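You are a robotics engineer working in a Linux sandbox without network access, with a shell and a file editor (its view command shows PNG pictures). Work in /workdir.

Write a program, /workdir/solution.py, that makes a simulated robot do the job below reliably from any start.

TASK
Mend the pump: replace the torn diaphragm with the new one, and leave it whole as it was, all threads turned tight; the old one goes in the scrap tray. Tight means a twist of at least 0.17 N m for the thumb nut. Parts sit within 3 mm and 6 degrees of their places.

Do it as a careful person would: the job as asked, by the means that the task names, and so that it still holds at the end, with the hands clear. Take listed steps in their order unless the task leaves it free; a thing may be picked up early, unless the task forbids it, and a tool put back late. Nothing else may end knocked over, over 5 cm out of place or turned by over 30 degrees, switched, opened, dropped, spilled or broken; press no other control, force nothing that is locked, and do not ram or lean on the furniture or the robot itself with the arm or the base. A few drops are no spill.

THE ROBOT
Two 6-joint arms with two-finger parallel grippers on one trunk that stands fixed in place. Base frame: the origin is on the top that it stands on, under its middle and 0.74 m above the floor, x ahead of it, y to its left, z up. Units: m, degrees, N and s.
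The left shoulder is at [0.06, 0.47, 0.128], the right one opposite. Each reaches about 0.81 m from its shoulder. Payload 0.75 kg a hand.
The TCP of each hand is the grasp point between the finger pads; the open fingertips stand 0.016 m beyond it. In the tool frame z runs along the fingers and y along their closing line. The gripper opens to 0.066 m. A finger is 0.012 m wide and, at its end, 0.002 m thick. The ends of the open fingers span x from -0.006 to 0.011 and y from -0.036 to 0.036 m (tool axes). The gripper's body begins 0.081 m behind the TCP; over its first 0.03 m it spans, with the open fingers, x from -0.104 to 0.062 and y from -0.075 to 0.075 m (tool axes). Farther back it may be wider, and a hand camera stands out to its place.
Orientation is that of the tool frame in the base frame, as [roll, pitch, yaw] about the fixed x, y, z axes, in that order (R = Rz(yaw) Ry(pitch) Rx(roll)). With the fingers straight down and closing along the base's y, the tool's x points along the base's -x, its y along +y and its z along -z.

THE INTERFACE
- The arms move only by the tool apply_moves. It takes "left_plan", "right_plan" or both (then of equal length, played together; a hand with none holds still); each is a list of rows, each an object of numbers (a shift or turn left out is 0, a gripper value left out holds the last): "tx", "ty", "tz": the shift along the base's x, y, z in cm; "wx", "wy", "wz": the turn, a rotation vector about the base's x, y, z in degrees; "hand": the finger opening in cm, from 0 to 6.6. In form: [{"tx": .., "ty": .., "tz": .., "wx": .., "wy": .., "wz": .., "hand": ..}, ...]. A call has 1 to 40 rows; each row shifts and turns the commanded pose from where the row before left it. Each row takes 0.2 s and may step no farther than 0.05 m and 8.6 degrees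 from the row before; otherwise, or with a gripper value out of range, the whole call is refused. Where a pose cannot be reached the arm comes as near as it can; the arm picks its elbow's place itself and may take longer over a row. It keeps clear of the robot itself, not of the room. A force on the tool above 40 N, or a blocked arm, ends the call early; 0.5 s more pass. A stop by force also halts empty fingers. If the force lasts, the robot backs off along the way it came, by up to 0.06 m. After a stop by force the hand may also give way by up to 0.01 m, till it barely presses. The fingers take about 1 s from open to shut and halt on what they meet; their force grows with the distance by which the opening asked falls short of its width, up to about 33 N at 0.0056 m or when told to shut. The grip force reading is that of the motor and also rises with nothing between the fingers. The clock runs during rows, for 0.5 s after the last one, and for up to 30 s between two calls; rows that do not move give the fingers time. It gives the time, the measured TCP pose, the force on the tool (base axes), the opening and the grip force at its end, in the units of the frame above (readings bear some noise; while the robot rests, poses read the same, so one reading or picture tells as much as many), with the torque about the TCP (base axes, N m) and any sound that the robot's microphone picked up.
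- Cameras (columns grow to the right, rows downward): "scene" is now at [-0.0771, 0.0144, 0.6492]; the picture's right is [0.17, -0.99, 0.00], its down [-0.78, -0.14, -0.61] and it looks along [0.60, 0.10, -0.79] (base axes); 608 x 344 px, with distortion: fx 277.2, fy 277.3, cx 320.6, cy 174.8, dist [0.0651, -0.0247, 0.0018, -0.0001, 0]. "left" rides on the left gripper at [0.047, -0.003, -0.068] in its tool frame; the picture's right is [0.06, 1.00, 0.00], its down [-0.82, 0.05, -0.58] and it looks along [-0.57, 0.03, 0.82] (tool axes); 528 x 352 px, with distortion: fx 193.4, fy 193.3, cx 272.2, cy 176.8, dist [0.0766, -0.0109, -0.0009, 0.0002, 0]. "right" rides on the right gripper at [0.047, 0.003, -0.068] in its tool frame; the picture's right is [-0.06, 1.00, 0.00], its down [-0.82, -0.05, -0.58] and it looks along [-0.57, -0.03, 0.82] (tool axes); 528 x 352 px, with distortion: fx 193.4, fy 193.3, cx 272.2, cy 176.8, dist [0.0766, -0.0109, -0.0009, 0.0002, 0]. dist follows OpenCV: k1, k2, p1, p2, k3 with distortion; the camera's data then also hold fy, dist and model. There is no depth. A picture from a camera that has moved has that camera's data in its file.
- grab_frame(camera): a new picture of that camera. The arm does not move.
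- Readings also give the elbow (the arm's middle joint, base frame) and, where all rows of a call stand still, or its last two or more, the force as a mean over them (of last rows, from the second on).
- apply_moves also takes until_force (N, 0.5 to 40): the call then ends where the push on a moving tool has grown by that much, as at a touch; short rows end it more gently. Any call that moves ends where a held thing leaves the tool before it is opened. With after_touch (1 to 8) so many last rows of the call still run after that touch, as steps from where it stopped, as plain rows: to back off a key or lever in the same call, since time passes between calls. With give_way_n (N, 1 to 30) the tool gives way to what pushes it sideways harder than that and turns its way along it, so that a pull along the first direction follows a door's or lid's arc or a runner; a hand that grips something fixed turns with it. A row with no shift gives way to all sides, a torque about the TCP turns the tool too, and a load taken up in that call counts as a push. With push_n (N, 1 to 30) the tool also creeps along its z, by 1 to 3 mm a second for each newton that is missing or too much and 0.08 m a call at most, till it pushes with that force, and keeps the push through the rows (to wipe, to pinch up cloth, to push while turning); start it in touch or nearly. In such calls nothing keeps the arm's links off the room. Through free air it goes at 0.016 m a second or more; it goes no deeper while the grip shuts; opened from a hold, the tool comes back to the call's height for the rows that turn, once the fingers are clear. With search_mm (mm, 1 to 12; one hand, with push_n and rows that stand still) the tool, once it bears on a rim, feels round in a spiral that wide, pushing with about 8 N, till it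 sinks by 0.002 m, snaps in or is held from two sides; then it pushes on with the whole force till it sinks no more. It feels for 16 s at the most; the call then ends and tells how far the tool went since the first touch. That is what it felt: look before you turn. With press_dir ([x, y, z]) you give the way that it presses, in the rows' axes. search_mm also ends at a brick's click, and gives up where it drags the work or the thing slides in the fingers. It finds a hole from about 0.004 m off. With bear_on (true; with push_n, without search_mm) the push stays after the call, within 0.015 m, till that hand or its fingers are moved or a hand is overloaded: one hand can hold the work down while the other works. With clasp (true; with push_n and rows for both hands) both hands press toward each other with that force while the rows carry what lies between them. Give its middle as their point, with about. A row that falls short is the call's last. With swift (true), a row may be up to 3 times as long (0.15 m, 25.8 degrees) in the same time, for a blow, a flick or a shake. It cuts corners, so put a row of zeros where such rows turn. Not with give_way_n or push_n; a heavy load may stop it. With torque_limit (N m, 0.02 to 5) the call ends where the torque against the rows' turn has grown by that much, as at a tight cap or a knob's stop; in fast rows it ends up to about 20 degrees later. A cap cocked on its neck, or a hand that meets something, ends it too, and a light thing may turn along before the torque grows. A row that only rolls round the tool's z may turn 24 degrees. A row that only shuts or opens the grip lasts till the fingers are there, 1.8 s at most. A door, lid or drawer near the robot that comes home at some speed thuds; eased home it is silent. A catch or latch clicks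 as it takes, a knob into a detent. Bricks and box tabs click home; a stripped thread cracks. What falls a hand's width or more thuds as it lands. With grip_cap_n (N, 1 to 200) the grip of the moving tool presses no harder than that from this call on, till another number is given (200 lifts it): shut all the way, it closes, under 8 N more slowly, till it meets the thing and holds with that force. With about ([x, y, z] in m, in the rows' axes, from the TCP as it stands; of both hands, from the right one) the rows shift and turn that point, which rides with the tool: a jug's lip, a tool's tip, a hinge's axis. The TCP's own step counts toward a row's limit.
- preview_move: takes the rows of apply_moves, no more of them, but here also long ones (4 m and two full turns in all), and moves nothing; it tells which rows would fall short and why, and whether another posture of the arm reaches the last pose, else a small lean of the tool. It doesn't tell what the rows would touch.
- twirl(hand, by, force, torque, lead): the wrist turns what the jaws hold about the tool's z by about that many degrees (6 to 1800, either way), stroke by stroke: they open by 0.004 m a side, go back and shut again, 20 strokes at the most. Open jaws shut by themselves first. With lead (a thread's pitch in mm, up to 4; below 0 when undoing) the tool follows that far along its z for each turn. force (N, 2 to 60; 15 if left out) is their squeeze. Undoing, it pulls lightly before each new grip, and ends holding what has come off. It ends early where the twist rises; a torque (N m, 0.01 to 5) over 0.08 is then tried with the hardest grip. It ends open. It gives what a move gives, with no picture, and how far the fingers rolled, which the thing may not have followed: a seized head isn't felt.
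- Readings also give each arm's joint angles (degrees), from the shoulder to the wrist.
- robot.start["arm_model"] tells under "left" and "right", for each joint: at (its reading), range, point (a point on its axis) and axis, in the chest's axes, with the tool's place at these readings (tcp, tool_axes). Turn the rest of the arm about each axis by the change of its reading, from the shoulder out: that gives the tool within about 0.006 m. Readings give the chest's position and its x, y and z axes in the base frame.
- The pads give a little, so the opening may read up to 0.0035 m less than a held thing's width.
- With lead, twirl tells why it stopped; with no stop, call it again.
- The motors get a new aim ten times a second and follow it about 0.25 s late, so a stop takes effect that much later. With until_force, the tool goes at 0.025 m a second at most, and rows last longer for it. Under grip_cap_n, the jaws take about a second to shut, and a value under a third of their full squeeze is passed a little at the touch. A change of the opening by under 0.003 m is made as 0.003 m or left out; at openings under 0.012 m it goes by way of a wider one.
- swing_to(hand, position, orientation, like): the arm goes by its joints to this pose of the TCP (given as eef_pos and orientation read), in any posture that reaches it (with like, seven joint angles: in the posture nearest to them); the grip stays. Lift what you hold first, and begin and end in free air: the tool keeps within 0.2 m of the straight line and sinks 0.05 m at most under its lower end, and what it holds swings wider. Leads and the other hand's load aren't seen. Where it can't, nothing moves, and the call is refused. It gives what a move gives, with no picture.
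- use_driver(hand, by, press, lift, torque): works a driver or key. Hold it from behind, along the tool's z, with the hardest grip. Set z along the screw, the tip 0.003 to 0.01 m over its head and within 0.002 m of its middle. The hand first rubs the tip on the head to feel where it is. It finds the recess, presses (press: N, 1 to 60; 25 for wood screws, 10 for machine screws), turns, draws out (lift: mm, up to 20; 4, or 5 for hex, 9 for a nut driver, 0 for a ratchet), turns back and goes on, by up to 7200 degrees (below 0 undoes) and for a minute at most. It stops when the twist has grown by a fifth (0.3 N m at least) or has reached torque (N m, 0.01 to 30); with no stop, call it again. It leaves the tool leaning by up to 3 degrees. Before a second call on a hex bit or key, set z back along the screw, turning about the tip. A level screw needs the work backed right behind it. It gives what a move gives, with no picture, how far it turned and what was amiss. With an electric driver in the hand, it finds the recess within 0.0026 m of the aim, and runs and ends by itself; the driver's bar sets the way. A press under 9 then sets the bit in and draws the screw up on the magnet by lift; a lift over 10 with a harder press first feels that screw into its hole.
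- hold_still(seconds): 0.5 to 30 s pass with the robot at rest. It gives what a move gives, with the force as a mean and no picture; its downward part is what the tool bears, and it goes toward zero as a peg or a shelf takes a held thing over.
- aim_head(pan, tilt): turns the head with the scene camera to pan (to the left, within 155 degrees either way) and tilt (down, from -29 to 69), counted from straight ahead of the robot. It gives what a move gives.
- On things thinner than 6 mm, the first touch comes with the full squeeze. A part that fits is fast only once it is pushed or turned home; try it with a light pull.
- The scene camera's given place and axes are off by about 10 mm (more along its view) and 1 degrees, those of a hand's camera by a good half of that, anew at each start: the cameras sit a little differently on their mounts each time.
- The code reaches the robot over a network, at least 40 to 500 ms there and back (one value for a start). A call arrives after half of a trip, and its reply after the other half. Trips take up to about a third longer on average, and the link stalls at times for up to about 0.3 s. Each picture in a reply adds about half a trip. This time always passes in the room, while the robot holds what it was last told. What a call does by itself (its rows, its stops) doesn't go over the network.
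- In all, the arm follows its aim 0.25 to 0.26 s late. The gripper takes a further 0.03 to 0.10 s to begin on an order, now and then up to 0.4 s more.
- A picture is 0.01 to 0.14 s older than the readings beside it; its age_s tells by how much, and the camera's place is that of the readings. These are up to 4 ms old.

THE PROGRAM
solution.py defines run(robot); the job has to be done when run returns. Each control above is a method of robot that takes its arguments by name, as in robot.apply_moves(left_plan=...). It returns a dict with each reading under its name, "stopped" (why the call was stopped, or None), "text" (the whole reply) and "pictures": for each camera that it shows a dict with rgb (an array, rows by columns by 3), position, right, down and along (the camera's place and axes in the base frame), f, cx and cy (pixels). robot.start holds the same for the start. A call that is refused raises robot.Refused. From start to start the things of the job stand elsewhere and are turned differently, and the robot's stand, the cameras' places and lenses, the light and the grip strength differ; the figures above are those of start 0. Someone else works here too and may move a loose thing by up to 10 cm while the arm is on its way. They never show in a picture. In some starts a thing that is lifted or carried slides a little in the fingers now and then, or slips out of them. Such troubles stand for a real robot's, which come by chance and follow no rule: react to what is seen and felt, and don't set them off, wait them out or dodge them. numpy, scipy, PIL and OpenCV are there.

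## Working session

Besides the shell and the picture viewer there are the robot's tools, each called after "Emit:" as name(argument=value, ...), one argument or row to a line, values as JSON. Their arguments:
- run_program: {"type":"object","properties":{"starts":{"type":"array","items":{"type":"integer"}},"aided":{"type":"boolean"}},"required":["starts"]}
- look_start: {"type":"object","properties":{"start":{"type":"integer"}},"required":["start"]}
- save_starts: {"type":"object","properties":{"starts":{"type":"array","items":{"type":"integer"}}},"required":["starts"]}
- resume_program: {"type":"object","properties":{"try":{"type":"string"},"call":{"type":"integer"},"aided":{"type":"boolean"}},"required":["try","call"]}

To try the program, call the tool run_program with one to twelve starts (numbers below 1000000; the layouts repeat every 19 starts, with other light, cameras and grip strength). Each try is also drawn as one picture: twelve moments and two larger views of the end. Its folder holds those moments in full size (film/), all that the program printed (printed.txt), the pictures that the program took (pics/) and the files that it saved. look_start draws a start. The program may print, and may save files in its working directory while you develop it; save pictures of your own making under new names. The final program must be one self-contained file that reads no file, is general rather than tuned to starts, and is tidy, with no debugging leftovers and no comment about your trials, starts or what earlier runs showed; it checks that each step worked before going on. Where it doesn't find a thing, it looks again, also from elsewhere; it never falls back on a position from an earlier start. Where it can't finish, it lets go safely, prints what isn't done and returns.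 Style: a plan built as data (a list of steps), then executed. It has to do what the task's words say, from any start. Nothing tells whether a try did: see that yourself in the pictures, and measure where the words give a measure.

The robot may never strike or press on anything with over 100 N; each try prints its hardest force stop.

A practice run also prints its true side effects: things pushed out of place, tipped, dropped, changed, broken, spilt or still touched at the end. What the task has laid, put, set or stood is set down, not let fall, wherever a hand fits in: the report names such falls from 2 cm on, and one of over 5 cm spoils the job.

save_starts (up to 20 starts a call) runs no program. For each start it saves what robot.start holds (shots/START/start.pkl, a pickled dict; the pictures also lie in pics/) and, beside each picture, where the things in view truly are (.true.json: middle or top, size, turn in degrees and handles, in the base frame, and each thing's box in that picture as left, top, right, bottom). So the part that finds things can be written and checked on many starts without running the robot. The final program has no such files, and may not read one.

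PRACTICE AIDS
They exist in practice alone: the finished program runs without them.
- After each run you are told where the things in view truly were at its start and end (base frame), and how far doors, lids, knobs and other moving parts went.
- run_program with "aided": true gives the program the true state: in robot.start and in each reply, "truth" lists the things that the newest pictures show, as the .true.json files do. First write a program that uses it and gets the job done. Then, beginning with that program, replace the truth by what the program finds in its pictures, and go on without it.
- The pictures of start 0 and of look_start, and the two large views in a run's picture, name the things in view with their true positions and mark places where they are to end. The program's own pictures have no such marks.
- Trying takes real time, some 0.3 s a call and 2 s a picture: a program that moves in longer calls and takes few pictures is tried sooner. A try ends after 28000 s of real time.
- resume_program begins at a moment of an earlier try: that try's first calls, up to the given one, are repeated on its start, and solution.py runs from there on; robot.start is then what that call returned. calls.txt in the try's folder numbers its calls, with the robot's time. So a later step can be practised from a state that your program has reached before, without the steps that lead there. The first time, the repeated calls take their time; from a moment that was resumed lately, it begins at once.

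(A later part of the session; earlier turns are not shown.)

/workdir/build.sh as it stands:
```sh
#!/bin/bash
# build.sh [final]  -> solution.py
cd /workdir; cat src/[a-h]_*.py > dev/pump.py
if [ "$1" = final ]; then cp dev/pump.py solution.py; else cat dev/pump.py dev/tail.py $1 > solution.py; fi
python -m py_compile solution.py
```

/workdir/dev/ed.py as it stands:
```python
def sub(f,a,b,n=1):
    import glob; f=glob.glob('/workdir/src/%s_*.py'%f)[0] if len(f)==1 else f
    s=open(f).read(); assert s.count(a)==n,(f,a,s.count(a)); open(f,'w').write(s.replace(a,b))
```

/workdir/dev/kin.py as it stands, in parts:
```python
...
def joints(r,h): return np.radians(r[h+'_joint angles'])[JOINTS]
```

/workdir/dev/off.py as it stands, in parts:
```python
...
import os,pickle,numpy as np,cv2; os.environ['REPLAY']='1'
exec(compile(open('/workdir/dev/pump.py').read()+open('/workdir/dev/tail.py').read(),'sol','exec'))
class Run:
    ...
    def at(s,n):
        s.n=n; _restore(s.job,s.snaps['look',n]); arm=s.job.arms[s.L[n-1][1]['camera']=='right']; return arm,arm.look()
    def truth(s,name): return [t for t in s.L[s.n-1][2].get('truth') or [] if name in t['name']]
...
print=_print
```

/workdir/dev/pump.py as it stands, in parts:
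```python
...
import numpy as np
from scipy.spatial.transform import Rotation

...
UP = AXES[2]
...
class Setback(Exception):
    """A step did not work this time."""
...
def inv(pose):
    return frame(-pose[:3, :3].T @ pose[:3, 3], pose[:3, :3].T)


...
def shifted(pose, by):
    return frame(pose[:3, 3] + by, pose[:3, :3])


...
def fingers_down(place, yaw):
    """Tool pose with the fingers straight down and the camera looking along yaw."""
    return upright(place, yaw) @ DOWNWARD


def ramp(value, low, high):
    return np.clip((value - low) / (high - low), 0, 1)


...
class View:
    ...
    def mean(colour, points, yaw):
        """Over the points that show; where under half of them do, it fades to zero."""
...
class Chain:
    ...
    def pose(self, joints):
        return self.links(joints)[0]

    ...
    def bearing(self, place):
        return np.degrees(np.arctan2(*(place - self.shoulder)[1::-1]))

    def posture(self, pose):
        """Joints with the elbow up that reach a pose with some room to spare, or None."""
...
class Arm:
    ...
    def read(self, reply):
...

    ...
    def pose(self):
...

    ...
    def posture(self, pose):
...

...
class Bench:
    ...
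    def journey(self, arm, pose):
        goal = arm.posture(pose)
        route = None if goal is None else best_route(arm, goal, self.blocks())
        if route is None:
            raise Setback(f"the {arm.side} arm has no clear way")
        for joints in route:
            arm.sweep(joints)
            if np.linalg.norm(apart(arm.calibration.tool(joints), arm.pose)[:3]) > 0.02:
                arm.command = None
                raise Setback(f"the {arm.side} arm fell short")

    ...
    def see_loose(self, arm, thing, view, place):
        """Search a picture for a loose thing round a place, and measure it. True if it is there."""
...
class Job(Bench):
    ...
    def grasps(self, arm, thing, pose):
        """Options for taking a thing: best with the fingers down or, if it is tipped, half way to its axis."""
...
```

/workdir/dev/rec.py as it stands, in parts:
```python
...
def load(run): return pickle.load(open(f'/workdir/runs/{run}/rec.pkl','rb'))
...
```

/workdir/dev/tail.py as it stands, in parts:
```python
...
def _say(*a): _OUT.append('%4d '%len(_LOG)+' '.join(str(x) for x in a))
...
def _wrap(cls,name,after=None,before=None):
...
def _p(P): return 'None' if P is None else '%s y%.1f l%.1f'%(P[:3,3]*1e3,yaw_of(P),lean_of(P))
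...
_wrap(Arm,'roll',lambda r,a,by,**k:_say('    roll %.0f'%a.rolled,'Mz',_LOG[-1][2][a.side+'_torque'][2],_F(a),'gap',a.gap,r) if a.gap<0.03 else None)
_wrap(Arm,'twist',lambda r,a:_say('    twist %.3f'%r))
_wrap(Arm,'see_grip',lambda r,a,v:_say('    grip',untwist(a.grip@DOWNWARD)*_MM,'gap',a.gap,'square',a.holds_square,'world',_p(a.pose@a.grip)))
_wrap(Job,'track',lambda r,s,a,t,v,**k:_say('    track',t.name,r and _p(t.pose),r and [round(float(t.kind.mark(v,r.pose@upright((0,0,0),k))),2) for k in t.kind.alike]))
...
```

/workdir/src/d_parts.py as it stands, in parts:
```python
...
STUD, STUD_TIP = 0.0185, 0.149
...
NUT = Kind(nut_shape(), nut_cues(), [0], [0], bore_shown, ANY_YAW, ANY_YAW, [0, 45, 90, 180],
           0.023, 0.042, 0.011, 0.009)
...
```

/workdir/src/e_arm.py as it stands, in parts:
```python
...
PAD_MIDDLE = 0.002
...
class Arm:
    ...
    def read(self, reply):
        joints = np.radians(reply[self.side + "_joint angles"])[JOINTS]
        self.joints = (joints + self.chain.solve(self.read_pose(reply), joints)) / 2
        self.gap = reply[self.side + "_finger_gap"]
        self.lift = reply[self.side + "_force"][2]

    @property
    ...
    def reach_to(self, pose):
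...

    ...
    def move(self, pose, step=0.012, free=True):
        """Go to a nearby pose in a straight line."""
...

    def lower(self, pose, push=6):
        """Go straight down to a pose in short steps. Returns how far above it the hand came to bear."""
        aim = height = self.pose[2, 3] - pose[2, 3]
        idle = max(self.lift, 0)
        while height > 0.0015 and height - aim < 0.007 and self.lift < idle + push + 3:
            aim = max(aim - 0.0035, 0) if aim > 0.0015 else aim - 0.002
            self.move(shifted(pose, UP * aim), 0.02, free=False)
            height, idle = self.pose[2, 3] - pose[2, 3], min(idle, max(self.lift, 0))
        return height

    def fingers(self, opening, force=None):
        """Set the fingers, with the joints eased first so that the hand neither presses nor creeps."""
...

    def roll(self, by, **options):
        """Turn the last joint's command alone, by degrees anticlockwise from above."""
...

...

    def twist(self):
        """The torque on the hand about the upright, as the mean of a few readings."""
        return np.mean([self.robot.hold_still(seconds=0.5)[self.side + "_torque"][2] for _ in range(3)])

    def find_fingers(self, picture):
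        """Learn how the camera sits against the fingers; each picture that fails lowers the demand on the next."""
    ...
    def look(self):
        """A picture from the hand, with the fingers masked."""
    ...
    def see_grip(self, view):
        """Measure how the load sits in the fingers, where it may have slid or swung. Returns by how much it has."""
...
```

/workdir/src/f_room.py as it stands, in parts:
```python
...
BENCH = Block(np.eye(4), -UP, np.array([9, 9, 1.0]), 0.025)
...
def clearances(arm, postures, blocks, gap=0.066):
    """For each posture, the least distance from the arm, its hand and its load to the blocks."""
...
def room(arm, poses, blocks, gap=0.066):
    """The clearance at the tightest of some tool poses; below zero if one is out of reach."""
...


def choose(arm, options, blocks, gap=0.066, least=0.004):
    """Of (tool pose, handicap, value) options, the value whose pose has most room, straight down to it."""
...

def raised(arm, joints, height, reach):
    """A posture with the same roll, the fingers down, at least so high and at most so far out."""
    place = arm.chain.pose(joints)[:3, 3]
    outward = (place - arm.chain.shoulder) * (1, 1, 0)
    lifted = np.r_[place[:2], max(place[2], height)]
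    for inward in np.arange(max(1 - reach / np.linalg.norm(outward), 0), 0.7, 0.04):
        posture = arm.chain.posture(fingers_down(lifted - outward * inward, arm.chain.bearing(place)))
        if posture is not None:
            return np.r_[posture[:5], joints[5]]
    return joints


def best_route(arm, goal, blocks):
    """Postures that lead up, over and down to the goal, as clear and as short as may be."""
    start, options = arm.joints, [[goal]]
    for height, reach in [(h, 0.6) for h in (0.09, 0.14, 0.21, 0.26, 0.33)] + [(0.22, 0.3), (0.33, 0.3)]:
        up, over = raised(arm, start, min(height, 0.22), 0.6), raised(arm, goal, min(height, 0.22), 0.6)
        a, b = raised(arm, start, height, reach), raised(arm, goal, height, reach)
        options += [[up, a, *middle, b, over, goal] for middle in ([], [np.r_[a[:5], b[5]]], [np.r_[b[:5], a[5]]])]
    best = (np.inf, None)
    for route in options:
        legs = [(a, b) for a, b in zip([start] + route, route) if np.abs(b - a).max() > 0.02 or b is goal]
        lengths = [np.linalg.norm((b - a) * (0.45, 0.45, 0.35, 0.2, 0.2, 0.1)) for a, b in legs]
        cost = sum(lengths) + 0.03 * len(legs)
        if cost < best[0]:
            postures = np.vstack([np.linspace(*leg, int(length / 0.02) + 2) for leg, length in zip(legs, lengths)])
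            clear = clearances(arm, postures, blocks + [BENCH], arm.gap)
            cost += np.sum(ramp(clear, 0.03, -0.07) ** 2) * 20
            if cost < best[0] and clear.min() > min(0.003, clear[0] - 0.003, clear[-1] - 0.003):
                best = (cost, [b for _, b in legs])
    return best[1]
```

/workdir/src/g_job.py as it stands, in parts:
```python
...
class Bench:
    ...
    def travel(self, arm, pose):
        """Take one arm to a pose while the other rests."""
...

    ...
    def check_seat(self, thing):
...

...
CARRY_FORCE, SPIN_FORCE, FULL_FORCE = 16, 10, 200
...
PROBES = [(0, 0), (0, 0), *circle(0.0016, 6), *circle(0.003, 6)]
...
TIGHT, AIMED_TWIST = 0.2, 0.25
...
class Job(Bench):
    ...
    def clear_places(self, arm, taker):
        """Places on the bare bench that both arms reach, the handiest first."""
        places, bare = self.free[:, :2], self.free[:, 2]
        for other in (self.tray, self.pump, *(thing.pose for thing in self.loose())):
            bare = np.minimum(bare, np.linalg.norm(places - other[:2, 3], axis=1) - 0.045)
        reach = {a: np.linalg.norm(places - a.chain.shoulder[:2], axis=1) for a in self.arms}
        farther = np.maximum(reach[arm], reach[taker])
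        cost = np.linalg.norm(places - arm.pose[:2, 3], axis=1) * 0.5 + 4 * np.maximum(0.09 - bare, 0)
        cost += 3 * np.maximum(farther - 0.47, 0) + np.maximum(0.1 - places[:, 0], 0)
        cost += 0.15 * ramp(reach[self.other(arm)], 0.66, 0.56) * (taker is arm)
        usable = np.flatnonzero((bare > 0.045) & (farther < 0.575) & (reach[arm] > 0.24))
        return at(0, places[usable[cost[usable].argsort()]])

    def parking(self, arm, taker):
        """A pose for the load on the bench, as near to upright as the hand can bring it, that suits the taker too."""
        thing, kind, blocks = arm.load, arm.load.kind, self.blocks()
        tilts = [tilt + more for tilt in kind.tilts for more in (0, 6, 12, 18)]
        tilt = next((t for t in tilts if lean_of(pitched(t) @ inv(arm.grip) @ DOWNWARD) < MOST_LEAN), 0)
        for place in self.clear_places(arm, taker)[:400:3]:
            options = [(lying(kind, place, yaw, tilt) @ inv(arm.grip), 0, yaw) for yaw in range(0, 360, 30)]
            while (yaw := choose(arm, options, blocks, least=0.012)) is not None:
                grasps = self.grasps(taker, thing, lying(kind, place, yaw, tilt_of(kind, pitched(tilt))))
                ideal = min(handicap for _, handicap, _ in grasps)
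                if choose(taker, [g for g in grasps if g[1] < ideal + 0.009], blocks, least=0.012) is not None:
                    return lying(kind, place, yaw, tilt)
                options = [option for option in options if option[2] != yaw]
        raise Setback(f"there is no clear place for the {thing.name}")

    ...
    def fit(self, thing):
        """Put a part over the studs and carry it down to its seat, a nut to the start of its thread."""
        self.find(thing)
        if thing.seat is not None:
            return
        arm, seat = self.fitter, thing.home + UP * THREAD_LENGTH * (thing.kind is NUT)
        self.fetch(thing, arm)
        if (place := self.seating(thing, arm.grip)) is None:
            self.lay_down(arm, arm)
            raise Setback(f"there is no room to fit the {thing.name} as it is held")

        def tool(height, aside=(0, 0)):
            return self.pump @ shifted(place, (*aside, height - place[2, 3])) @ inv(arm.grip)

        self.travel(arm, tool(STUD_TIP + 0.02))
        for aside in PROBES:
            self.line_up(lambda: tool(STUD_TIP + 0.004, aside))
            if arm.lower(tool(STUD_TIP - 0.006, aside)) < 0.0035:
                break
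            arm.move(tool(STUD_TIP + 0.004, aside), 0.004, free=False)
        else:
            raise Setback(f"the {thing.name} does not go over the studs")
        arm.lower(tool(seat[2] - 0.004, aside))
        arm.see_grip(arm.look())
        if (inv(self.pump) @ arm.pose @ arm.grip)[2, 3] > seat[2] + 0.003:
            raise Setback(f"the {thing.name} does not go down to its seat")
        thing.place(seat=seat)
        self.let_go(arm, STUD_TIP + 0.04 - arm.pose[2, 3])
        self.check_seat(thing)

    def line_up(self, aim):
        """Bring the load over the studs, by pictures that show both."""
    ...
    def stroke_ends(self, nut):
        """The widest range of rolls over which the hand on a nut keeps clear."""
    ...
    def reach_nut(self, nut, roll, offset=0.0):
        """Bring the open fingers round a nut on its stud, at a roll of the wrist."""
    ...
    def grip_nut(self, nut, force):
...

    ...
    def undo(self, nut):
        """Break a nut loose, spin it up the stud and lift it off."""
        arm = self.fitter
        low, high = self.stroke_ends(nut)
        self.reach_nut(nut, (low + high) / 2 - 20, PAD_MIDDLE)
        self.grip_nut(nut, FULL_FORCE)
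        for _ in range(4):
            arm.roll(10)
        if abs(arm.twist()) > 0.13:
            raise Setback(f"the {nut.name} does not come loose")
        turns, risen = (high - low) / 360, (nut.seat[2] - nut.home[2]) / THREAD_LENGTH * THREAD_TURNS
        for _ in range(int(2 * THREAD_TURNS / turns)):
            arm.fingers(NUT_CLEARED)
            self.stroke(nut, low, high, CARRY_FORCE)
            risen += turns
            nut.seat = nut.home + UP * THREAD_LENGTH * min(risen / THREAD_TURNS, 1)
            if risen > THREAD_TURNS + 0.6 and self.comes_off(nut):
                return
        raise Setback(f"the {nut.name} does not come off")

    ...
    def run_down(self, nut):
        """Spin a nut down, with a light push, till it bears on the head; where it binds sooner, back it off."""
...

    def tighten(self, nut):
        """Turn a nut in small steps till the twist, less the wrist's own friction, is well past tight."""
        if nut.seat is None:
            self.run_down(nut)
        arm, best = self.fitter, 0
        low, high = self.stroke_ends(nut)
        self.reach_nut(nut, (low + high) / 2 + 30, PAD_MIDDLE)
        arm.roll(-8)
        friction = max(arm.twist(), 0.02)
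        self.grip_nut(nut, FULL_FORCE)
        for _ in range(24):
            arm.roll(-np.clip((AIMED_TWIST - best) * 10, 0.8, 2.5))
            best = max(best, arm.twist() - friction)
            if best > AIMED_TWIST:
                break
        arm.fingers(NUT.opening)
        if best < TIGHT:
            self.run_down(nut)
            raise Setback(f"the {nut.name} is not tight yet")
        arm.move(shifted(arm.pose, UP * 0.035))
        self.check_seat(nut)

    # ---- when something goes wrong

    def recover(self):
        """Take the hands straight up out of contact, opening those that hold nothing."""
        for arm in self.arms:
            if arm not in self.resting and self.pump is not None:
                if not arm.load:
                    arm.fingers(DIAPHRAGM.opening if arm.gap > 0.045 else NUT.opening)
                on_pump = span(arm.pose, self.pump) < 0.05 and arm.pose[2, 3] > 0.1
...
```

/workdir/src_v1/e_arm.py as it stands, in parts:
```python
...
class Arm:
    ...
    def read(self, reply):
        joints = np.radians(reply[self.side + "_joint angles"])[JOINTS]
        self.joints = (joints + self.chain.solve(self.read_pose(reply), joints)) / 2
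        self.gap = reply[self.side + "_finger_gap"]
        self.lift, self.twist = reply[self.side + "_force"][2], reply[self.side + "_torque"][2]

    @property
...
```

View /workdir/runs/030_start3/film.png

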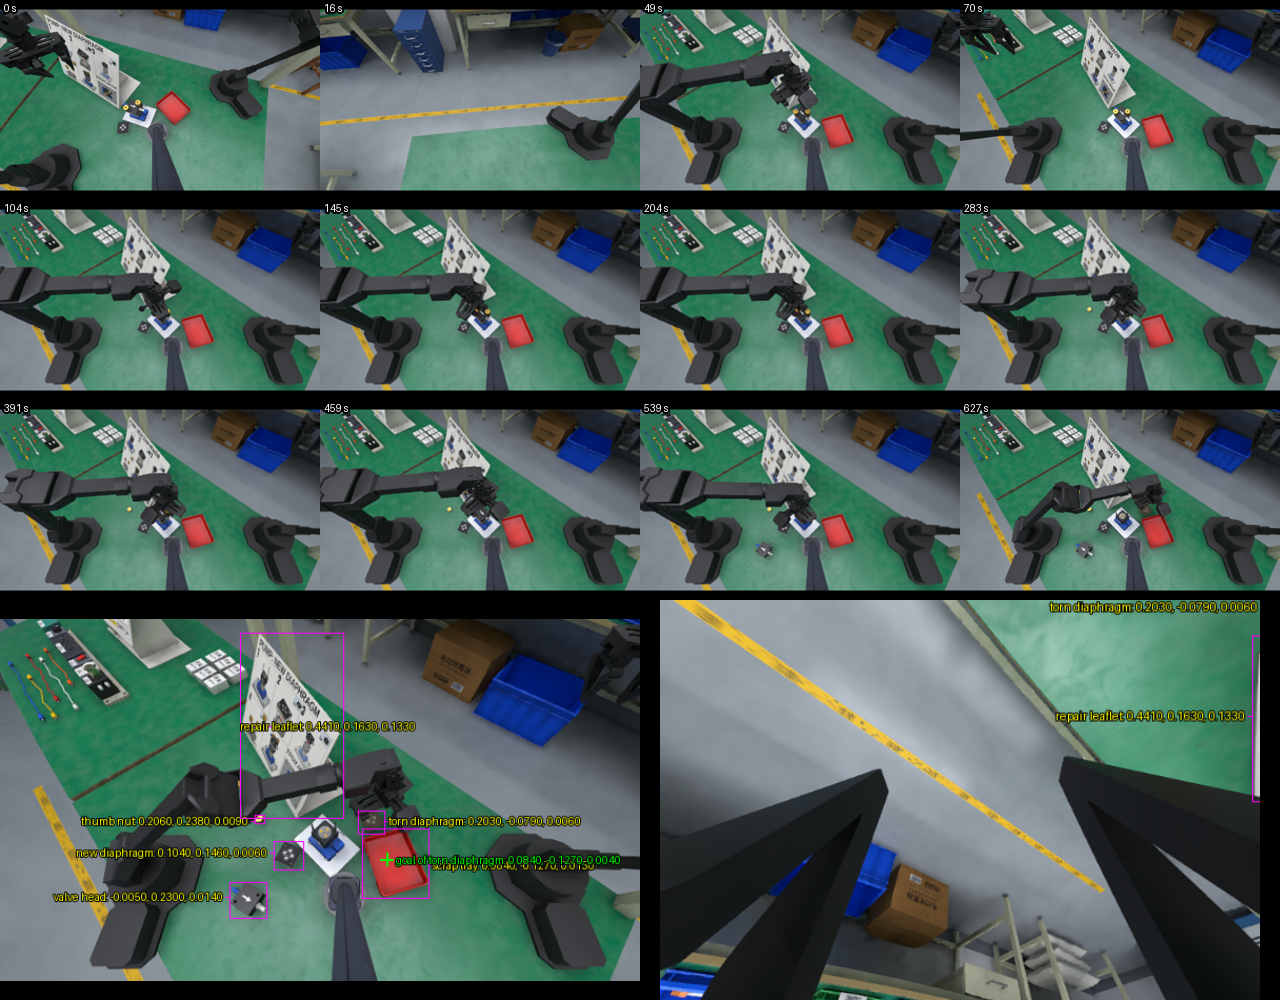

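```bash
cd /workdir && python - <<'E'
import sys; sys.path.insert(0,'dev')
from ed import sub
s=open('src/f_room.py').read()
s=s[:s.index('def raised(')]+'''def raised(arm, joints, height, reach):
    """A posture with the same bearing and roll, the fingers down, at least so high and at most so far out."""
    chain, place = arm.chain, arm.chain.pose(joints)[:3, 3]
    lifted, outward = np.r_[place[:2], max(place[2], height)], (place - chain.shoulder) * (1, 1, 0)
    yaw = chain.bearing(place) + np.degrees(joints[5]) * chain.anticlockwise
    for inward in np.arange(max(1 - reach / np.linalg.norm(outward), 0), 0.7, 0.04):
        if (posture := chain.posture(fingers_down(lifted - outward * inward, yaw))) is not None:
            return posture
    return None


def cheapest_path(arm, stops, blocks, least):
    """The way from the first posture to the second through others; a leg is checked only once it is wanted."""
    stops = np.array([q for q in stops if q is not None])
    stops = stops[clearances(arm, stops, blocks, arm.gap) > least]
    lengths = np.linalg.norm((stops[:, None] - stops) * (0.45, 0.45, 0.35, 0.2, 0.2, 0.1), axis=2)
    costs, checked = 0.05 + 1.3 * lengths, np.zeros(lengths.shape, bool)
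    for _ in range(600):
        path, onward = [0], dijkstra(costs, indices=1, return_predecessors=True)[1]
        while onward[path[-1]] >= 0:
            path.append(onward[path[-1]])
        legs = [leg for leg in zip(path, path[1:]) if not checked[leg]]
        if not legs:
            return list(stops[path[1:]])
        a, b = min(legs, key=min)
        clear = clearances(arm, np.linspace(stops[a], stops[b], int(lengths[a, b] / 0.02) + 2), blocks, arm.gap)
        cost = 0.03 + lengths[a, b] + 20 * np.sum(ramp(clear, 0.03, -0.07) ** 2)
        costs[[a, b], [b, a]], checked[[a, b], [b, a]] = cost if clear.min() > least else np.inf, True
    return []


def best_route(arm, goal, blocks):
    """Postures that lead to the goal, short and clear: over the two ends or, failing that, by stops all about."""
    ends, blocks, chance = [arm.joints, goal], blocks + [BENCH], np.random.default_rng(0)
    least = min(0.003, *clearances(arm, ends, blocks, arm.gap) - 0.003)
    stops = ends + [raised(arm, np.r_[a[:5], b[5]], *level) for a, b in product(ends, ends) for level in LEVELS]
    about = (raised(arm, end + chance.normal(size=6) * (0.3, 0, 0, 0, 0, 0.7), *chance.uniform((0, 0.25), (0.33, 0.9)))
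             for end in ends * 70)
    return cheapest_path(arm, stops, blocks, least) or cheapest_path(arm, [*stops, *about], blocks, least)


'''
s=s.replace('''SHEET = ''','''LEVELS = [(0.09, 0.6), (0.14, 0.6), (0.21, 0.6), (0.26, 0.6), (0.33, 0.6), (0.22, 0.3), (0.33, 0.3)]
SHEET = ''')
open('src/f_room.py','w').write(s)
sub('a','from scipy.spatial','from scipy.sparse.csgraph import dijkstra\nfrom scipy.spatial')
sub('g','''        route = None if goal is None else best_route(arm, goal, self.blocks())
        if route is None:
''','''        route = [] if goal is None else best_route(arm, goal, self.blocks())
        if not route:
''')
E
./build.sh; cat > dev/t18.py <<'E'
from off import *
from off import _p,_OUT,_MM,_restore,_FITS
import time
def show(arm,goal,blocks):
    t=time.time(); r=best_route(arm,goal,blocks); _OUT.clear()
    P=np.vstack([np.linspace(a,b,20) for a,b in zip([arm.joints]+r,r)]) if r else [arm.joints,goal]
    c=clearances(arm,P,blocks+[BENCH],arm.gap)
    print('%.1fs'%(time.time()-t),[(*(arm.chain.pose(q)[:3,3]*1e3).round().astype(int).tolist(),int(np.degrees(q[5]))) for q in [arm.joints]+r],'clear',np.array([c[0],c.min(),c[-1]])*1e3)
if __name__=='__main__':
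    R=Run('030_start3'); arm,v=R.at(338); J=R.job; J.torn.astray=False
    show(arm,arm.posture(fingers_down(arm.chain.shoulder*(1,1,0)+(0.24,0,0.335),0)),J.blocks())
    R=Run('030_start23'); arm,v=R.at(379); J=R.job; J.see_loose(arm,J.new,v,J.new.pose)
    tool=choose(arm,J.grasps(arm,J.new,J.new.pose),J.blocks(but=J.new),0.066,0.002); print(_p(tool),_p(J.leaflet),R.truth('leaf'))
    for h in (0,.02,.045,.07,.1): print(h,[round(room(arm,[shifted(tool,UP*h)],[b])*1e3) for b in J.blocks()])
    show(arm,arm.posture(shifted(tool,UP*.045)),J.blocks())
E
cd dev; python t18.py
```

```text
5.2s [(205, -79, 63, -75), (193, -35, 210, -76), (170, 53, 330, -76), (296, 468, 334, -1)] clear [14.6  2.4 68. ]
[424.7 -50.4  17. ] y-37.1 l148.0 [ 380. -480.    0.] y136.0 l0.0 [{'name': 'repair leaflet', 'centre': [0.373, -0.473, 0.133], 'size': [0.42, 0.193, 0.265], 'yaw': 134.0, 'tilt': 0, 'foot_top_z': [0.0, 0.265]}]
0 [180, 192, 253, 264, 122, 176, 134, 138, 139, 7, 6, 85, 221, 129, 85, 94, 113, 104, 127, 60, 91, 222, 239, 6, 101]
0.02 [183, 195, 255, 266, 130, 182, 143, 148, 149, 14, 15, 95, 226, 139, 95, 106, 118, 113, 131, 71, 99, 225, 240, 6, 102]
0.045 [186, 198, 258, 268, 141, 192, 155, 161, 162, 37, 38, 108, 235, 152, 108, 123, 129, 118, 139, 84, 109, 232, 244, 6, 103]
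0.07 [188, 201, 259, 269, 152, 202, 168, 174, 175, 61, 62, 122, 247, 165, 122, 141, 144, 124, 147, 97, 119, 240, 250, 5, 104]
0.1 [190, 202, 260, 270, 170, 217, 185, 192, 192, 91, 92, 143, 262, 181, 143, 162, 165, 135, 160, 110, 128, 253, 260, 5, 104]
9.3s [(313, -132, 215, 22), (235, -86, 215, 17), (142, 29, 138, -32), (142, 77, 143, -110), (428, -56, 65, -80)] clear [20.8  5.7  5.7]
```

```bash
cd /workdir && python - <<'E'
import sys; sys.path.insert(0,'dev')
from ed import sub
sub('f','''    least = min(0.003, *clearances(arm, ends, blocks, arm.gap) - 0.003)
''','''    at_ends = clearances(arm, ends, blocks, arm.gap).min() - 0.003
''')
sub('f','''    return cheapest_path(arm, stops, blocks, least) or cheapest_path(arm, [*stops, *about], blocks, least)
''','''    return (cheapest_path(arm, stops, blocks, min(at_ends, 0.012))
            or cheapest_path(arm, [*stops, *about], blocks, min(at_ends, 0.003)))
''')
E
./build.sh; cat > dev/t19.py <<'E'
from t18 import *
import sys
run=sys.argv[1]; d=f'/workdir/runs/{run}/'; st,L=pickle.load(open(d+'rec.pkl','rb'))
G={'__name__':'sol'}; exec(compile(open(d+'solution.py').read(),'sol','exec'),G)
class Done(BaseException): pass
class R:
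    start=st; Refused=KeyError; i=0
    def __getattr__(s,n):
        def f(**k):
            if R.i>=min(len(L),int(sys.argv[2])) or L[R.i][0]!=n: raise Done
            R.i+=1
            return L[R.i-1][2]
        return f
old=G['best_route']
def br(arm,goal,blocks):
    print(R.i,end=' '); show(arm,goal,blocks); return old(arm,goal,blocks)
G['best_route']=br; G['_print']=lambda *a,**k:0
try: G['run'](R())
except Done: pass
E
cd dev; (python t19.py 030_start3 339 > /tmp/a.txt &  python t19.py 030_start23 380 > /tmp/b.txt; wait); cat /tmp/a.txt /tmp/b.txt
```

```text
10 0.1s [(293, 200, 290, 49), (300, 470, 335, 0)] clear [68. 68. 68.]
12 0.1s [(301, -470, 327, 0), (300, -470, 335, 0)] clear [68. 68. 68.]
20 0.1s [(297, 470, 338, 0), (129, 66, 250, 0)] clear [68. 68. 68.]
22 0.1s [(128, 63, 245, 0), (104, 55, 218, 73)] clear [68.  48.6 48.6]
24 0.1s [(106, 56, 217, 73), (124, 33, 199, 140)] clear [46.7 28.2 28.2]
26 0.4s [(124, 33, 198, 140), (124, 33, 210, 139), (164, 75, 210, -66), (164, 75, 199, -66)] clear [27.9 27.  27. ]
30 0.2s [(163, 75, 199, -65), (163, 75, 210, -65), (151, 39, 199, -133)] clear [27.8 26.1 26.1]
33 0.2s [(150, 40, 198, -133), (150, 40, 210, -133), (125, 99, 194, -1)] clear [24.3 24.3 37. ]
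36 0.1s [(126, 100, 193, -2), (296, 468, 334, -1)] clear [37.3 36.  68. ]
39 0.2s [(295, 467, 338, -1), (92, 187, 109, -8)] clear [68.  41.7 41.7]
41 0.4s [(93, 187, 106, -8), (133, 74, 210, -8), (133, 74, 189, -21)] clear [37.1 25.6 29.3]
125 1.3s [(133, 76, 184, 138), (115, 175, 330, 138), (205, 243, 61, 55)] clear [17.2 17.2 17.6]
137 0.9s [(208, 240, 69, 53), (108, 174, 330, -66), (132, 23, 189, -66)] clear [28.1 20.5 20.5]
246 1.5s [(133, 25, 182, 49), (109, 174, 330, 29), (325, 311, 61, 29)] clear [11.4 11.4 17.6]
261 1.0s [(323, 313, 67, 29), (323, 313, 210, 29), (132, 48, 210, -56), (132, 48, 188, -56)] clear [27.3 24.  26.5]
283 1.1s [(133, 49, 189, -56), (111, 174, 330, -56), (-2, 234, 70, -17)] clear [15.8 15.8 20. ]
295 0.3s [(-3, 228, 81, -17), (132, 51, 210, -146), (132, 51, 188, -146)] clear [37.5 30.9 30.9]
327 2.6s [(132, 51, 181, -146), (132, 51, 330, -76), (205, -78, 61, -76)] clear [16.5 13.3 13.3]
338 19.1s [(205, -79, 63, -75), (110, -50, 187, -62), (170, 53, 330, -76), (290, 78, 308, -32), (296, 468, 334, -1)] clear [14.5 14.5 68. ]
339 20.8s [(205, -80, 66, -75), (110, -51, 187, -62), (170, 52, 330, -76), (290, 78, 308, -32), (296, 468, 334, -1)] clear [14.6 14.6 68. ]
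10 0.1s [(300, 470, 329, 0), (300, 470, 335, 0)] clear [67.9 67.9 67.9]
12 0.1s [(283, -308, 333, 35), (300, -470, 335, 0)] clear [62.9 34.  35.4]
20 0.1s [(299, -470, 336, 0), (178, -145, 250, 0)] clear [36.1 24.5 56.3]
24 0.1s [(178, -145, 249, 0), (214, -152, 218, -74)] clear [56.7 46.5 46.5]
26 0.1s [(215, -152, 218, -74), (209, -123, 199, -142)] clear [46.4 28.6 28.6]
28 0.3s [(208, -122, 200, -142), (153, -139, 210, 64), (153, -139, 199, 64)] clear [28.9 28.9 36.7]
32 0.1s [(154, -139, 198, 64), (182, -115, 200, 130)] clear [35.4 26.  26. ]
34 0.3s [(183, -114, 201, 130), (175, -179, 210, -1), (175, -179, 194, -1)] clear [26.9 26.9 38.3]
38 6.6s [(174, -179, 194, -1), (174, -179, 260, -1), (297, -476, 335, -1)] clear [38.3 23.5 35.4]
44 1.1s [(299, -476, 333, -1), (241, -231, 330, 22), (315, -134, 219, 22)] clear [34.3 21.1 21.1]
46 0.3s [(315, -134, 218, 22), (219, -131, 189, 18)] clear [20. 20. 27.]
130 1.1s [(217, -134, 183, -142), (104, -235, 260, -142), (104, -235, 61, -131)] clear [16.3 16.3 17.6]
142 0.8s [(108, -240, 67, -131), (108, -240, 260, 18), (167, -131, 189, 18)] clear [26.3 20.3 20.3]
219 1.3s [(166, -133, 184, -142), (150, -184, 220, -142), (-23, -183, 60, -14)] clear [17.7 17.6 17.6]
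231 0.9s [(-24, -180, 67, -14), (-24, -180, 90, -67), (190, -131, 210, -67), (190, -131, 188, -67)] clear [27.  26.5 26.5]
256 0.7s [(190, -134, 199, -67), (190, -134, 260, 19), (136, -4, 70, 19)] clear [25.5 20.  20. ]
270 0.8s [(136, -1, 72, 19), (136, -1, 140, 19), (193, -131, 210, 22), (193, -131, 188, 22)] clear [29.1 29.1 30.9]
300 0.1s [(193, -128, 199, 23), (182, -160, 249, -1)] clear [36.9 36.9 59.2]
302 0.1s [(181, -159, 251, 0), (193, -131, 188, 22)] clear [58.8 26.5 26.5]
326 7.3s [(193, -131, 184, 22), (193, -131, 260, 22), (285, -5, 62, 3)] clear [19.  12.4 12.5]
339 6.3s [(286, -3, 63, 3), (191, -200, 330, 3), (296, -476, 334, -1)] clear [12.3 11.5 35.4]
343 0.2s [(300, 470, 334, 0), (254, 50, 110, 5)] clear [67.9 67.9 67.9]
345 0.1s [(254, 50, 108, 5), (284, -5, 62, 33)] clear [67.9 22.9 22.9]
350 0.1s [(285, -5, 67, 33), (208, 71, 110, 8)] clear [25.2 25.2 64.1]
352 0.1s [(207, 70, 109, 9), (238, 20, 65, 34)] clear [62.1 23.3 23.3]
364 0.6s [(237, 21, 57, 34), (263, 37, 200, -56)] clear [12.2 12.2 67.9]
366 0.2s [(263, 37, 201, -56), (138, 114, 78, -22)] clear [67.9 29.  29. ]
376 0.2s [(139, 113, 81, -23), (297, 465, 336, 0)] clear [39.2 39.2 67.9]
377 1.3s [(300, -476, 334, -1), (241, -230, 330, 22), (313, -134, 219, 22)] clear [35.6 21.1 21.1]
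379 10.5s [(313, -132, 215, 22), (235, -86, 215, 17), (142, 29, 138, -32), (142, 77, 143, -110), (428, -56, 65, -80)] clear [20.8  5.7  5.7]
380 0.2s [(314, -132, 216, 22), (313, -133, 219, 22)] clear [20.8 20.8 20.8]
```

```bash
cd /workdir && python - <<'E'
import sys; sys.path.insert(0,'dev')
from ed import sub
s=open('src/f_room.py').read()
a,b=s.index('def cheapest_path('),s.index('def best_route(')
s=s[:a]+'''def cheapest_path(arm, stops, blocks, least):
    """The way from the first posture to the second through others; a leg is checked only once it is wanted."""
    def tolls(postures):
        clear = clearances(arm, postures, blocks, arm.gap)
        return np.where(clear > least, 20 * ramp(clear, 0.03, -0.07) ** 2, np.inf)

    stops = np.array([q for q in stops if q is not None])
    lengths = np.linalg.norm((stops[:, None] - stops) * (0.45, 0.45, 0.35, 0.2, 0.2, 0.1), axis=2)
    costs, checked = 0.03 + lengths + np.add.outer(*[tolls(stops) / 2] * 2), lengths < 0.02
    for _ in range(800):
        path, onward = [0], dijkstra(costs + 0.1 * lengths * ~checked, indices=1, return_predecessors=True)[1]
        while onward[path[-1]] >= 0:
            path.append(onward[path[-1]])
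        legs = [leg for leg in zip(path, path[1:]) if not checked[leg]]
        if not legs:
            return list(stops[path[1:]])
        a, b = min(legs, key=min)
        costs[[a, b], [b, a]] += tolls(np.linspace(stops[a], stops[b], int(lengths[a, b] / 0.02) + 2)[1:-1]).sum()
        checked[[a, b], [b, a]] = True
    return []


'''+s[b:]
open('src/f_room.py','w').write(s)
E
./build.sh;cd dev; (python t19.py 030_start3 339 > /tmp/a.txt &  python t19.py 030_start23 380 > /tmp/b.txt; wait); cat /tmp/a.txt /tmp/b.txt
```

```text
10 0.1s [(293, 200, 290, 49), (300, 470, 335, 0)] clear [68. 68. 68.]
12 0.1s [(301, -470, 327, 0), (300, -470, 335, 0)] clear [68. 68. 68.]
20 0.2s [(297, 470, 338, 0), (129, 66, 250, 0)] clear [68. 68. 68.]
22 0.1s [(128, 63, 245, 0), (104, 55, 218, 73)] clear [68.  48.6 48.6]
24 0.1s [(106, 56, 217, 73), (124, 33, 199, 140)] clear [46.7 28.2 28.2]
26 0.4s [(124, 33, 198, 140), (124, 33, 210, 139), (164, 75, 210, -66), (164, 75, 199, -66)] clear [27.9 27.  27. ]
30 0.2s [(163, 75, 199, -65), (151, 39, 210, -133), (151, 39, 199, -133)] clear [27.8 26.1 26.1]
33 0.2s [(150, 40, 198, -133), (150, 40, 210, -133), (125, 99, 194, -1)] clear [24.3 24.3 37. ]
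36 0.2s [(126, 100, 193, -2), (296, 468, 334, -1)] clear [37.3 36.  68. ]
39 0.2s [(295, 467, 338, -1), (92, 187, 109, -8)] clear [68.  41.7 41.7]
41 0.5s [(93, 187, 106, -8), (115, 175, 220, -8), (133, 74, 189, -21)] clear [37.1 29.3 29.3]
125 0.3s [(133, 76, 184, 138), (133, 76, 210, 138), (205, 243, 90, 55), (205, 243, 61, 55)] clear [17.2 17.2 17.6]
137 0.7s [(208, 240, 69, 53), (208, 240, 260, 53), (132, 23, 189, -66)] clear [28.1 20.5 20.5]
246 1.6s [(133, 25, 182, 49), (109, 174, 330, 29), (325, 311, 61, 29)] clear [11.4 11.4 17.6]
261 1.6s [(323, 313, 67, 29), (318, 317, 220, 29), (132, 48, 210, -56), (132, 48, 188, -56)] clear [27.3 25.6 26.5]
283 0.7s [(133, 49, 189, -56), (133, 49, 210, -56), (111, 174, 220, -56), (-2, 234, 70, -17)] clear [15.8 15.8 20. ]
295 0.4s [(-3, 228, 81, -17), (132, 51, 210, -146), (132, 51, 188, -146)] clear [37.5 30.9 30.9]
327 2.3s [(132, 51, 181, -146), (132, 51, 330, -76), (205, -78, 61, -76)] clear [16.5 13.3 13.3]
338 14.0s [(205, -79, 63, -75), (110, -50, 187, -62), (170, 53, 330, -76), (296, 468, 334, -1)] clear [14.5 14.5 68. ]
339 14.4s [(205, -80, 66, -75), (110, -51, 187, -62), (170, 52, 330, -76), (296, 468, 334, -1)] clear [14.6 14.6 68. ]
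10 0.1s [(300, 470, 329, 0), (300, 470, 335, 0)] clear [67.9 67.9 67.9]
12 0.1s [(283, -308, 333, 35), (300, -470, 335, 0)] clear [62.9 34.  35.4]
20 1.1s [(299, -470, 336, 0), (178, -145, 260, 0), (178, -145, 250, 0)] clear [36.1 26.  56.3]
24 0.1s [(178, -145, 249, 0), (214, -152, 218, -74)] clear [56.7 46.5 46.5]
26 0.1s [(215, -152, 218, -74), (209, -123, 199, -142)] clear [46.4 28.6 28.6]
28 0.2s [(208, -122, 200, -142), (153, -139, 210, 64), (153, -139, 199, 64)] clear [28.9 28.9 36.7]
32 0.1s [(154, -139, 198, 64), (182, -115, 200, 130)] clear [35.4 26.  26. ]
34 0.2s [(183, -114, 201, 130), (175, -179, 210, -1), (175, -179, 194, -1)] clear [26.9 26.9 38.3]
38 6.8s [(174, -179, 194, -1), (170, -191, 330, -1), (297, -476, 335, -1)] clear [38.3 34.  35.4]
44 0.8s [(299, -476, 333, -1), (241, -231, 330, 22), (315, -134, 219, 22)] clear [34.3 21.1 21.1]
46 0.3s [(315, -134, 218, 22), (219, -131, 210, 18), (219, -131, 189, 18)] clear [20. 20. 27.]
130 0.6s [(217, -134, 183, -142), (217, -134, 210, -142), (187, -198, 220, -142), (104, -235, 61, -131)] clear [16.3 16.3 17.6]
142 0.6s [(108, -240, 67, -131), (108, -240, 90, -131), (151, -184, 220, 18), (167, -131, 189, 18)] clear [26.3 20.3 20.3]
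219 0.3s [(166, -133, 184, -142), (166, -133, 210, -142), (-23, -183, 90, -14), (-23, -183, 60, -14)] clear [17.7 17.6 17.6]
231 0.8s [(-24, -180, 67, -14), (-24, -180, 90, -67), (190, -131, 210, -67), (190, -131, 188, -67)] clear [27.  26.5 26.5]
256 0.5s [(190, -134, 199, -67), (190, -134, 260, 19), (136, -4, 70, 19)] clear [25.5 20.  20. ]
270 0.6s [(136, -1, 72, 19), (193, -131, 260, 22), (193, -131, 188, 22)] clear [29.1 29.1 30.9]
300 0.1s [(193, -128, 199, 23), (182, -160, 249, -1)] clear [36.9 36.9 59.2]
302 0.1s [(181, -159, 251, 0), (193, -131, 188, 22)] clear [58.8 26.5 26.5]
326 6.2s [(193, -131, 184, 22), (193, -131, 260, 22), (285, -5, 62, 3)] clear [19.  12.4 12.5]
339 6.5s [(286, -3, 63, 3), (191, -200, 330, 3), (296, -476, 334, -1)] clear [12.3 11.5 35.4]
343 0.2s [(300, 470, 334, 0), (254, 50, 110, 5)] clear [67.9 67.9 67.9]
345 0.2s [(254, 50, 108, 5), (284, -5, 62, 33)] clear [67.9 22.9 22.9]
350 0.2s [(285, -5, 67, 33), (208, 71, 110, 8)] clear [25.2 25.2 64.1]
352 0.1s [(207, 70, 109, 9), (238, 20, 65, 34)] clear [62.1 23.3 23.3]
364 0.2s [(237, 21, 57, 34), (263, 37, 200, -56)] clear [12.2 12.2 67.9]
366 0.2s [(263, 37, 201, -56), (138, 114, 78, -22)] clear [67.9 29.  29. ]
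376 0.2s [(139, 113, 81, -23), (297, 465, 336, 0)] clear [39.2 39.2 67.9]
377 0.9s [(300, -476, 334, -1), (241, -230, 330, 22), (313, -134, 219, 22)] clear [35.6 21.1 21.1]
379 9.4s [(313, -132, 215, 22), (235, -86, 215, 17), (193, -69, 249, 7), (142, 77, 143, -110), (428, -56, 65, -80)] clear [20.8  5.7  5.7]
380 0.1s [(314, -132, 216, 22), (313, -133, 219, 22)] clear [20.8 20.8 20.8]
```

```bash
cd /workdir && python - <<'E'
import sys; sys.path.insert(0,'dev')
from ed import sub
sub('e','''        self.lift = reply[self.side + "_force"][2]
''','''        self.lift, self.twist = reply[self.side + "_force"][2], reply[self.side + "_torque"][2]
''')
sub('e','''    def twist(self):
        """The torque on the hand about the upright, as the mean of a few readings."""
        return np.mean([self.robot.hold_still(seconds=0.5)[self.side + "_torque"][2] for _ in range(3)])

''','')
sub('e','''        """Go straight down to a pose in short steps. Returns how far above it the hand came to bear."""
        aim = height = self.pose[2, 3] - pose[2, 3]
        idle = max(self.lift, 0)
        while height > 0.0015 and height - aim < 0.007 and self.lift < idle + push + 3:
            aim = max(aim - 0.0035, 0) if aim > 0.0015 else aim - 0.002
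''','''        """Go straight down in steps, shorter where the arm is stiff. Returns how far above a pose it came to bear."""
        aim = height = self.pose[2, 3] - pose[2, 3]
        idle, step = max(self.lift, 0), min(0.008 * self.reach_to(pose), 0.0035)
        while height > 0.0015 and height - aim < 2 * step and self.lift < idle + push:
            aim = max(aim - step, 0) if aim > 0.0015 else aim - 0.002
''')
sub('e','def lower(self, pose, push=6):','def lower(self, pose, push=9):')
sub('g','''        if abs(arm.twist()) > 0.13:
''','''        if abs(arm.twist) > 0.14:
''')
s=open('src/g_job.py').read()
a,b=s.index('    def tighten('),s.index('    # ---- when something goes wrong')
s=s[:a]+'''    def tighten(self, nut):
        """Turn a nut in small steps till the twist, less the wrist's own friction, is well past tight."""
        if nut.seat is None:
            self.run_down(nut)
        arm, best = self.fitter, 0

        def felt():
            arm.roll(-2)
            return arm.twist

        low, high = self.stroke_ends(nut)
        self.reach_nut(nut, (low + high) / 2 + 35, PAD_MIDDLE)
        friction, twists = max(np.mean([felt() for _ in range(3)]), 0.03), [0]
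        self.grip_nut(nut, FULL_FORCE)
        while best < AIMED_TWIST and len(twists) < 30:
            twists.append(felt() - friction)
            best = max(best, min(twists[-2:]))
        arm.fingers(NUT.opening)
        if best < TIGHT:
            self.run_down(nut)
            raise Setback(f"the {nut.name} is not tight yet")
        arm.move(shifted(arm.pose, UP * 0.035))
        self.check_seat(nut)

'''+s[b:]
a,b=s.index('        self.travel(arm, tool(STUD_TIP + 0.02))'),s.index('        thing.place(seat=seat)')
s=s[:a]+'''        self.travel(arm, tool(STUD_TIP + 0.02))
        height = STUD_TIP + 0.02
        for aside in PROBES:
            if height < STUD_TIP - 0.005:
                arm.move(tool(height + 0.002, aside), free=False)
            else:
                arm.move(tool(max(height, STUD_TIP + 0.004), aside), 0.004, free=False)
                self.line_up(lambda: tool(STUD_TIP + 0.004, aside))
            arm.lower(tool(seat[2] - 0.004, aside))
            arm.see_grip(arm.look())
            if (height := (inv(self.pump) @ arm.pose @ arm.grip)[2, 3]) < seat[2] + 0.003:
                break
        else:
            raise Setback(f"the {thing.name} does not go down to its seat")
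'''+s[b:]
open('src/g_job.py','w').write(s)
sub('g','''        """Places on the bare bench that both arms reach, the handiest first."""''','''        """Yields places on the bare bench that both arms reach, the handiest first."""''')
sub('g','''        usable = np.flatnonzero((bare > 0.045) & (farther < 0.575) & (reach[arm] > 0.24))
        return at(0, places[usable[cost[usable].argsort()]])
''','''        usable = (bare > 0.045) & (farther < 0.575) & (reach[arm] > 0.24)
        while usable.any():
            place = places[usable][cost[usable].argmin()]
            yield np.r_[place, 0]
            usable &= np.linalg.norm(places - place, axis=1) > 0.019
''')
sub('g','self.clear_places(arm, taker)[:400:3]','self.clear_places(arm, taker)')
sub('/workdir/dev/tail.py',"_wrap(Arm,'twist',lambda r,a:_say('    twist %.3f'%r))\n","")
E
grep -n "twist(" src/e_arm.py src/g_job.py | head -20; sed -n '/def fit(self/,/def line_up/p' src/g_job.py
```

```text
src/e_arm.py:81:        return self.nominal_mount @ twist(self.state[6:12])
src/e_arm.py:84:        return self.anchors[slot] @ twist(self.state[self.SLOTS[slot]])
src/e_arm.py:97:            in_camera = inv(self.nominal_mount @ twist(x[6:12]))
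src/e_arm.py:100:            return in_camera @ inv(self.chain.pose(joints + x[:6])) @ self.anchors[slot] @ twist(x[self.SLOTS[slot]])
src/e_arm.py:105:        return pose, slopes(lambda step: untwist(inv(pose) @ seen(state + step)), 24), wobble
src/e_arm.py:117:            state = self.state + gain @ (untwist(inv(pose) @ fit.pose) + moves @ (state - self.state))
src/e_arm.py:350:        moves = slopes(lambda step: untwist(inv(grip) @ pivot @ twist(step) @ inv(pivot) @ grip), 6)
src/g_job.py:151:        miss = untwist(inv(seated) @ fit.pose)
    def fit(self, thing):
        """Put a part over the studs and carry it down to its seat, a nut to the start of its thread."""
        self.find(thing)
        if thing.seat is not None:
            return
        arm, seat = self.fitter, thing.home + UP * THREAD_LENGTH * (thing.kind is NUT)
        self.fetch(thing, arm)
        if (place := self.seating(thing, arm.grip)) is None:
            self.lay_down(arm, arm)
            raise Setback(f"there is no room to fit the {thing.name} as it is held")

        def tool(height, aside=(0, 0)):
            return self.pump @ shifted(place, (*aside, height - place[2, 3])) @ inv(arm.grip)

        self.travel(arm, tool(STUD_TIP + 0.02))
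        height = STUD_TIP + 0.02
        for aside in PROBES:
            if height < STUD_TIP - 0.005:
                arm.move(tool(height + 0.002, aside), free=False)
            else:
                arm.move(tool(max(height, STUD_TIP + 0.004), aside), 0.004, free=False)
                self.line_up(lambda: tool(STUD_TIP + 0.004, aside))
            arm.lower(tool(seat[2] - 0.004, aside))
            arm.see_grip(arm.look())
            if (height := (inv(self.pump) @ arm.pose @ arm.grip)[2, 3]) < seat[2] + 0.003:
                break
        else:
            raise Setback(f"the {thing.name} does not go down to its seat")
        thing.place(seat=seat)
        self.let_go(arm, STUD_TIP + 0.04 - arm.pose[2, 3])
        self.check_seat(thing)

    def line_up(self, aim):
```

```bash
cd /workdir && python - <<'E'
import sys; sys.path.insert(0,'dev')
from ed import sub
sub('e','self.lift, self.twist = ','self.lift, self.torque = ')
sub('g','arm.twist','arm.torque',2)
E
./build.sh && awk 'length>120' dev/pump.py
```

```text
(no output)
```

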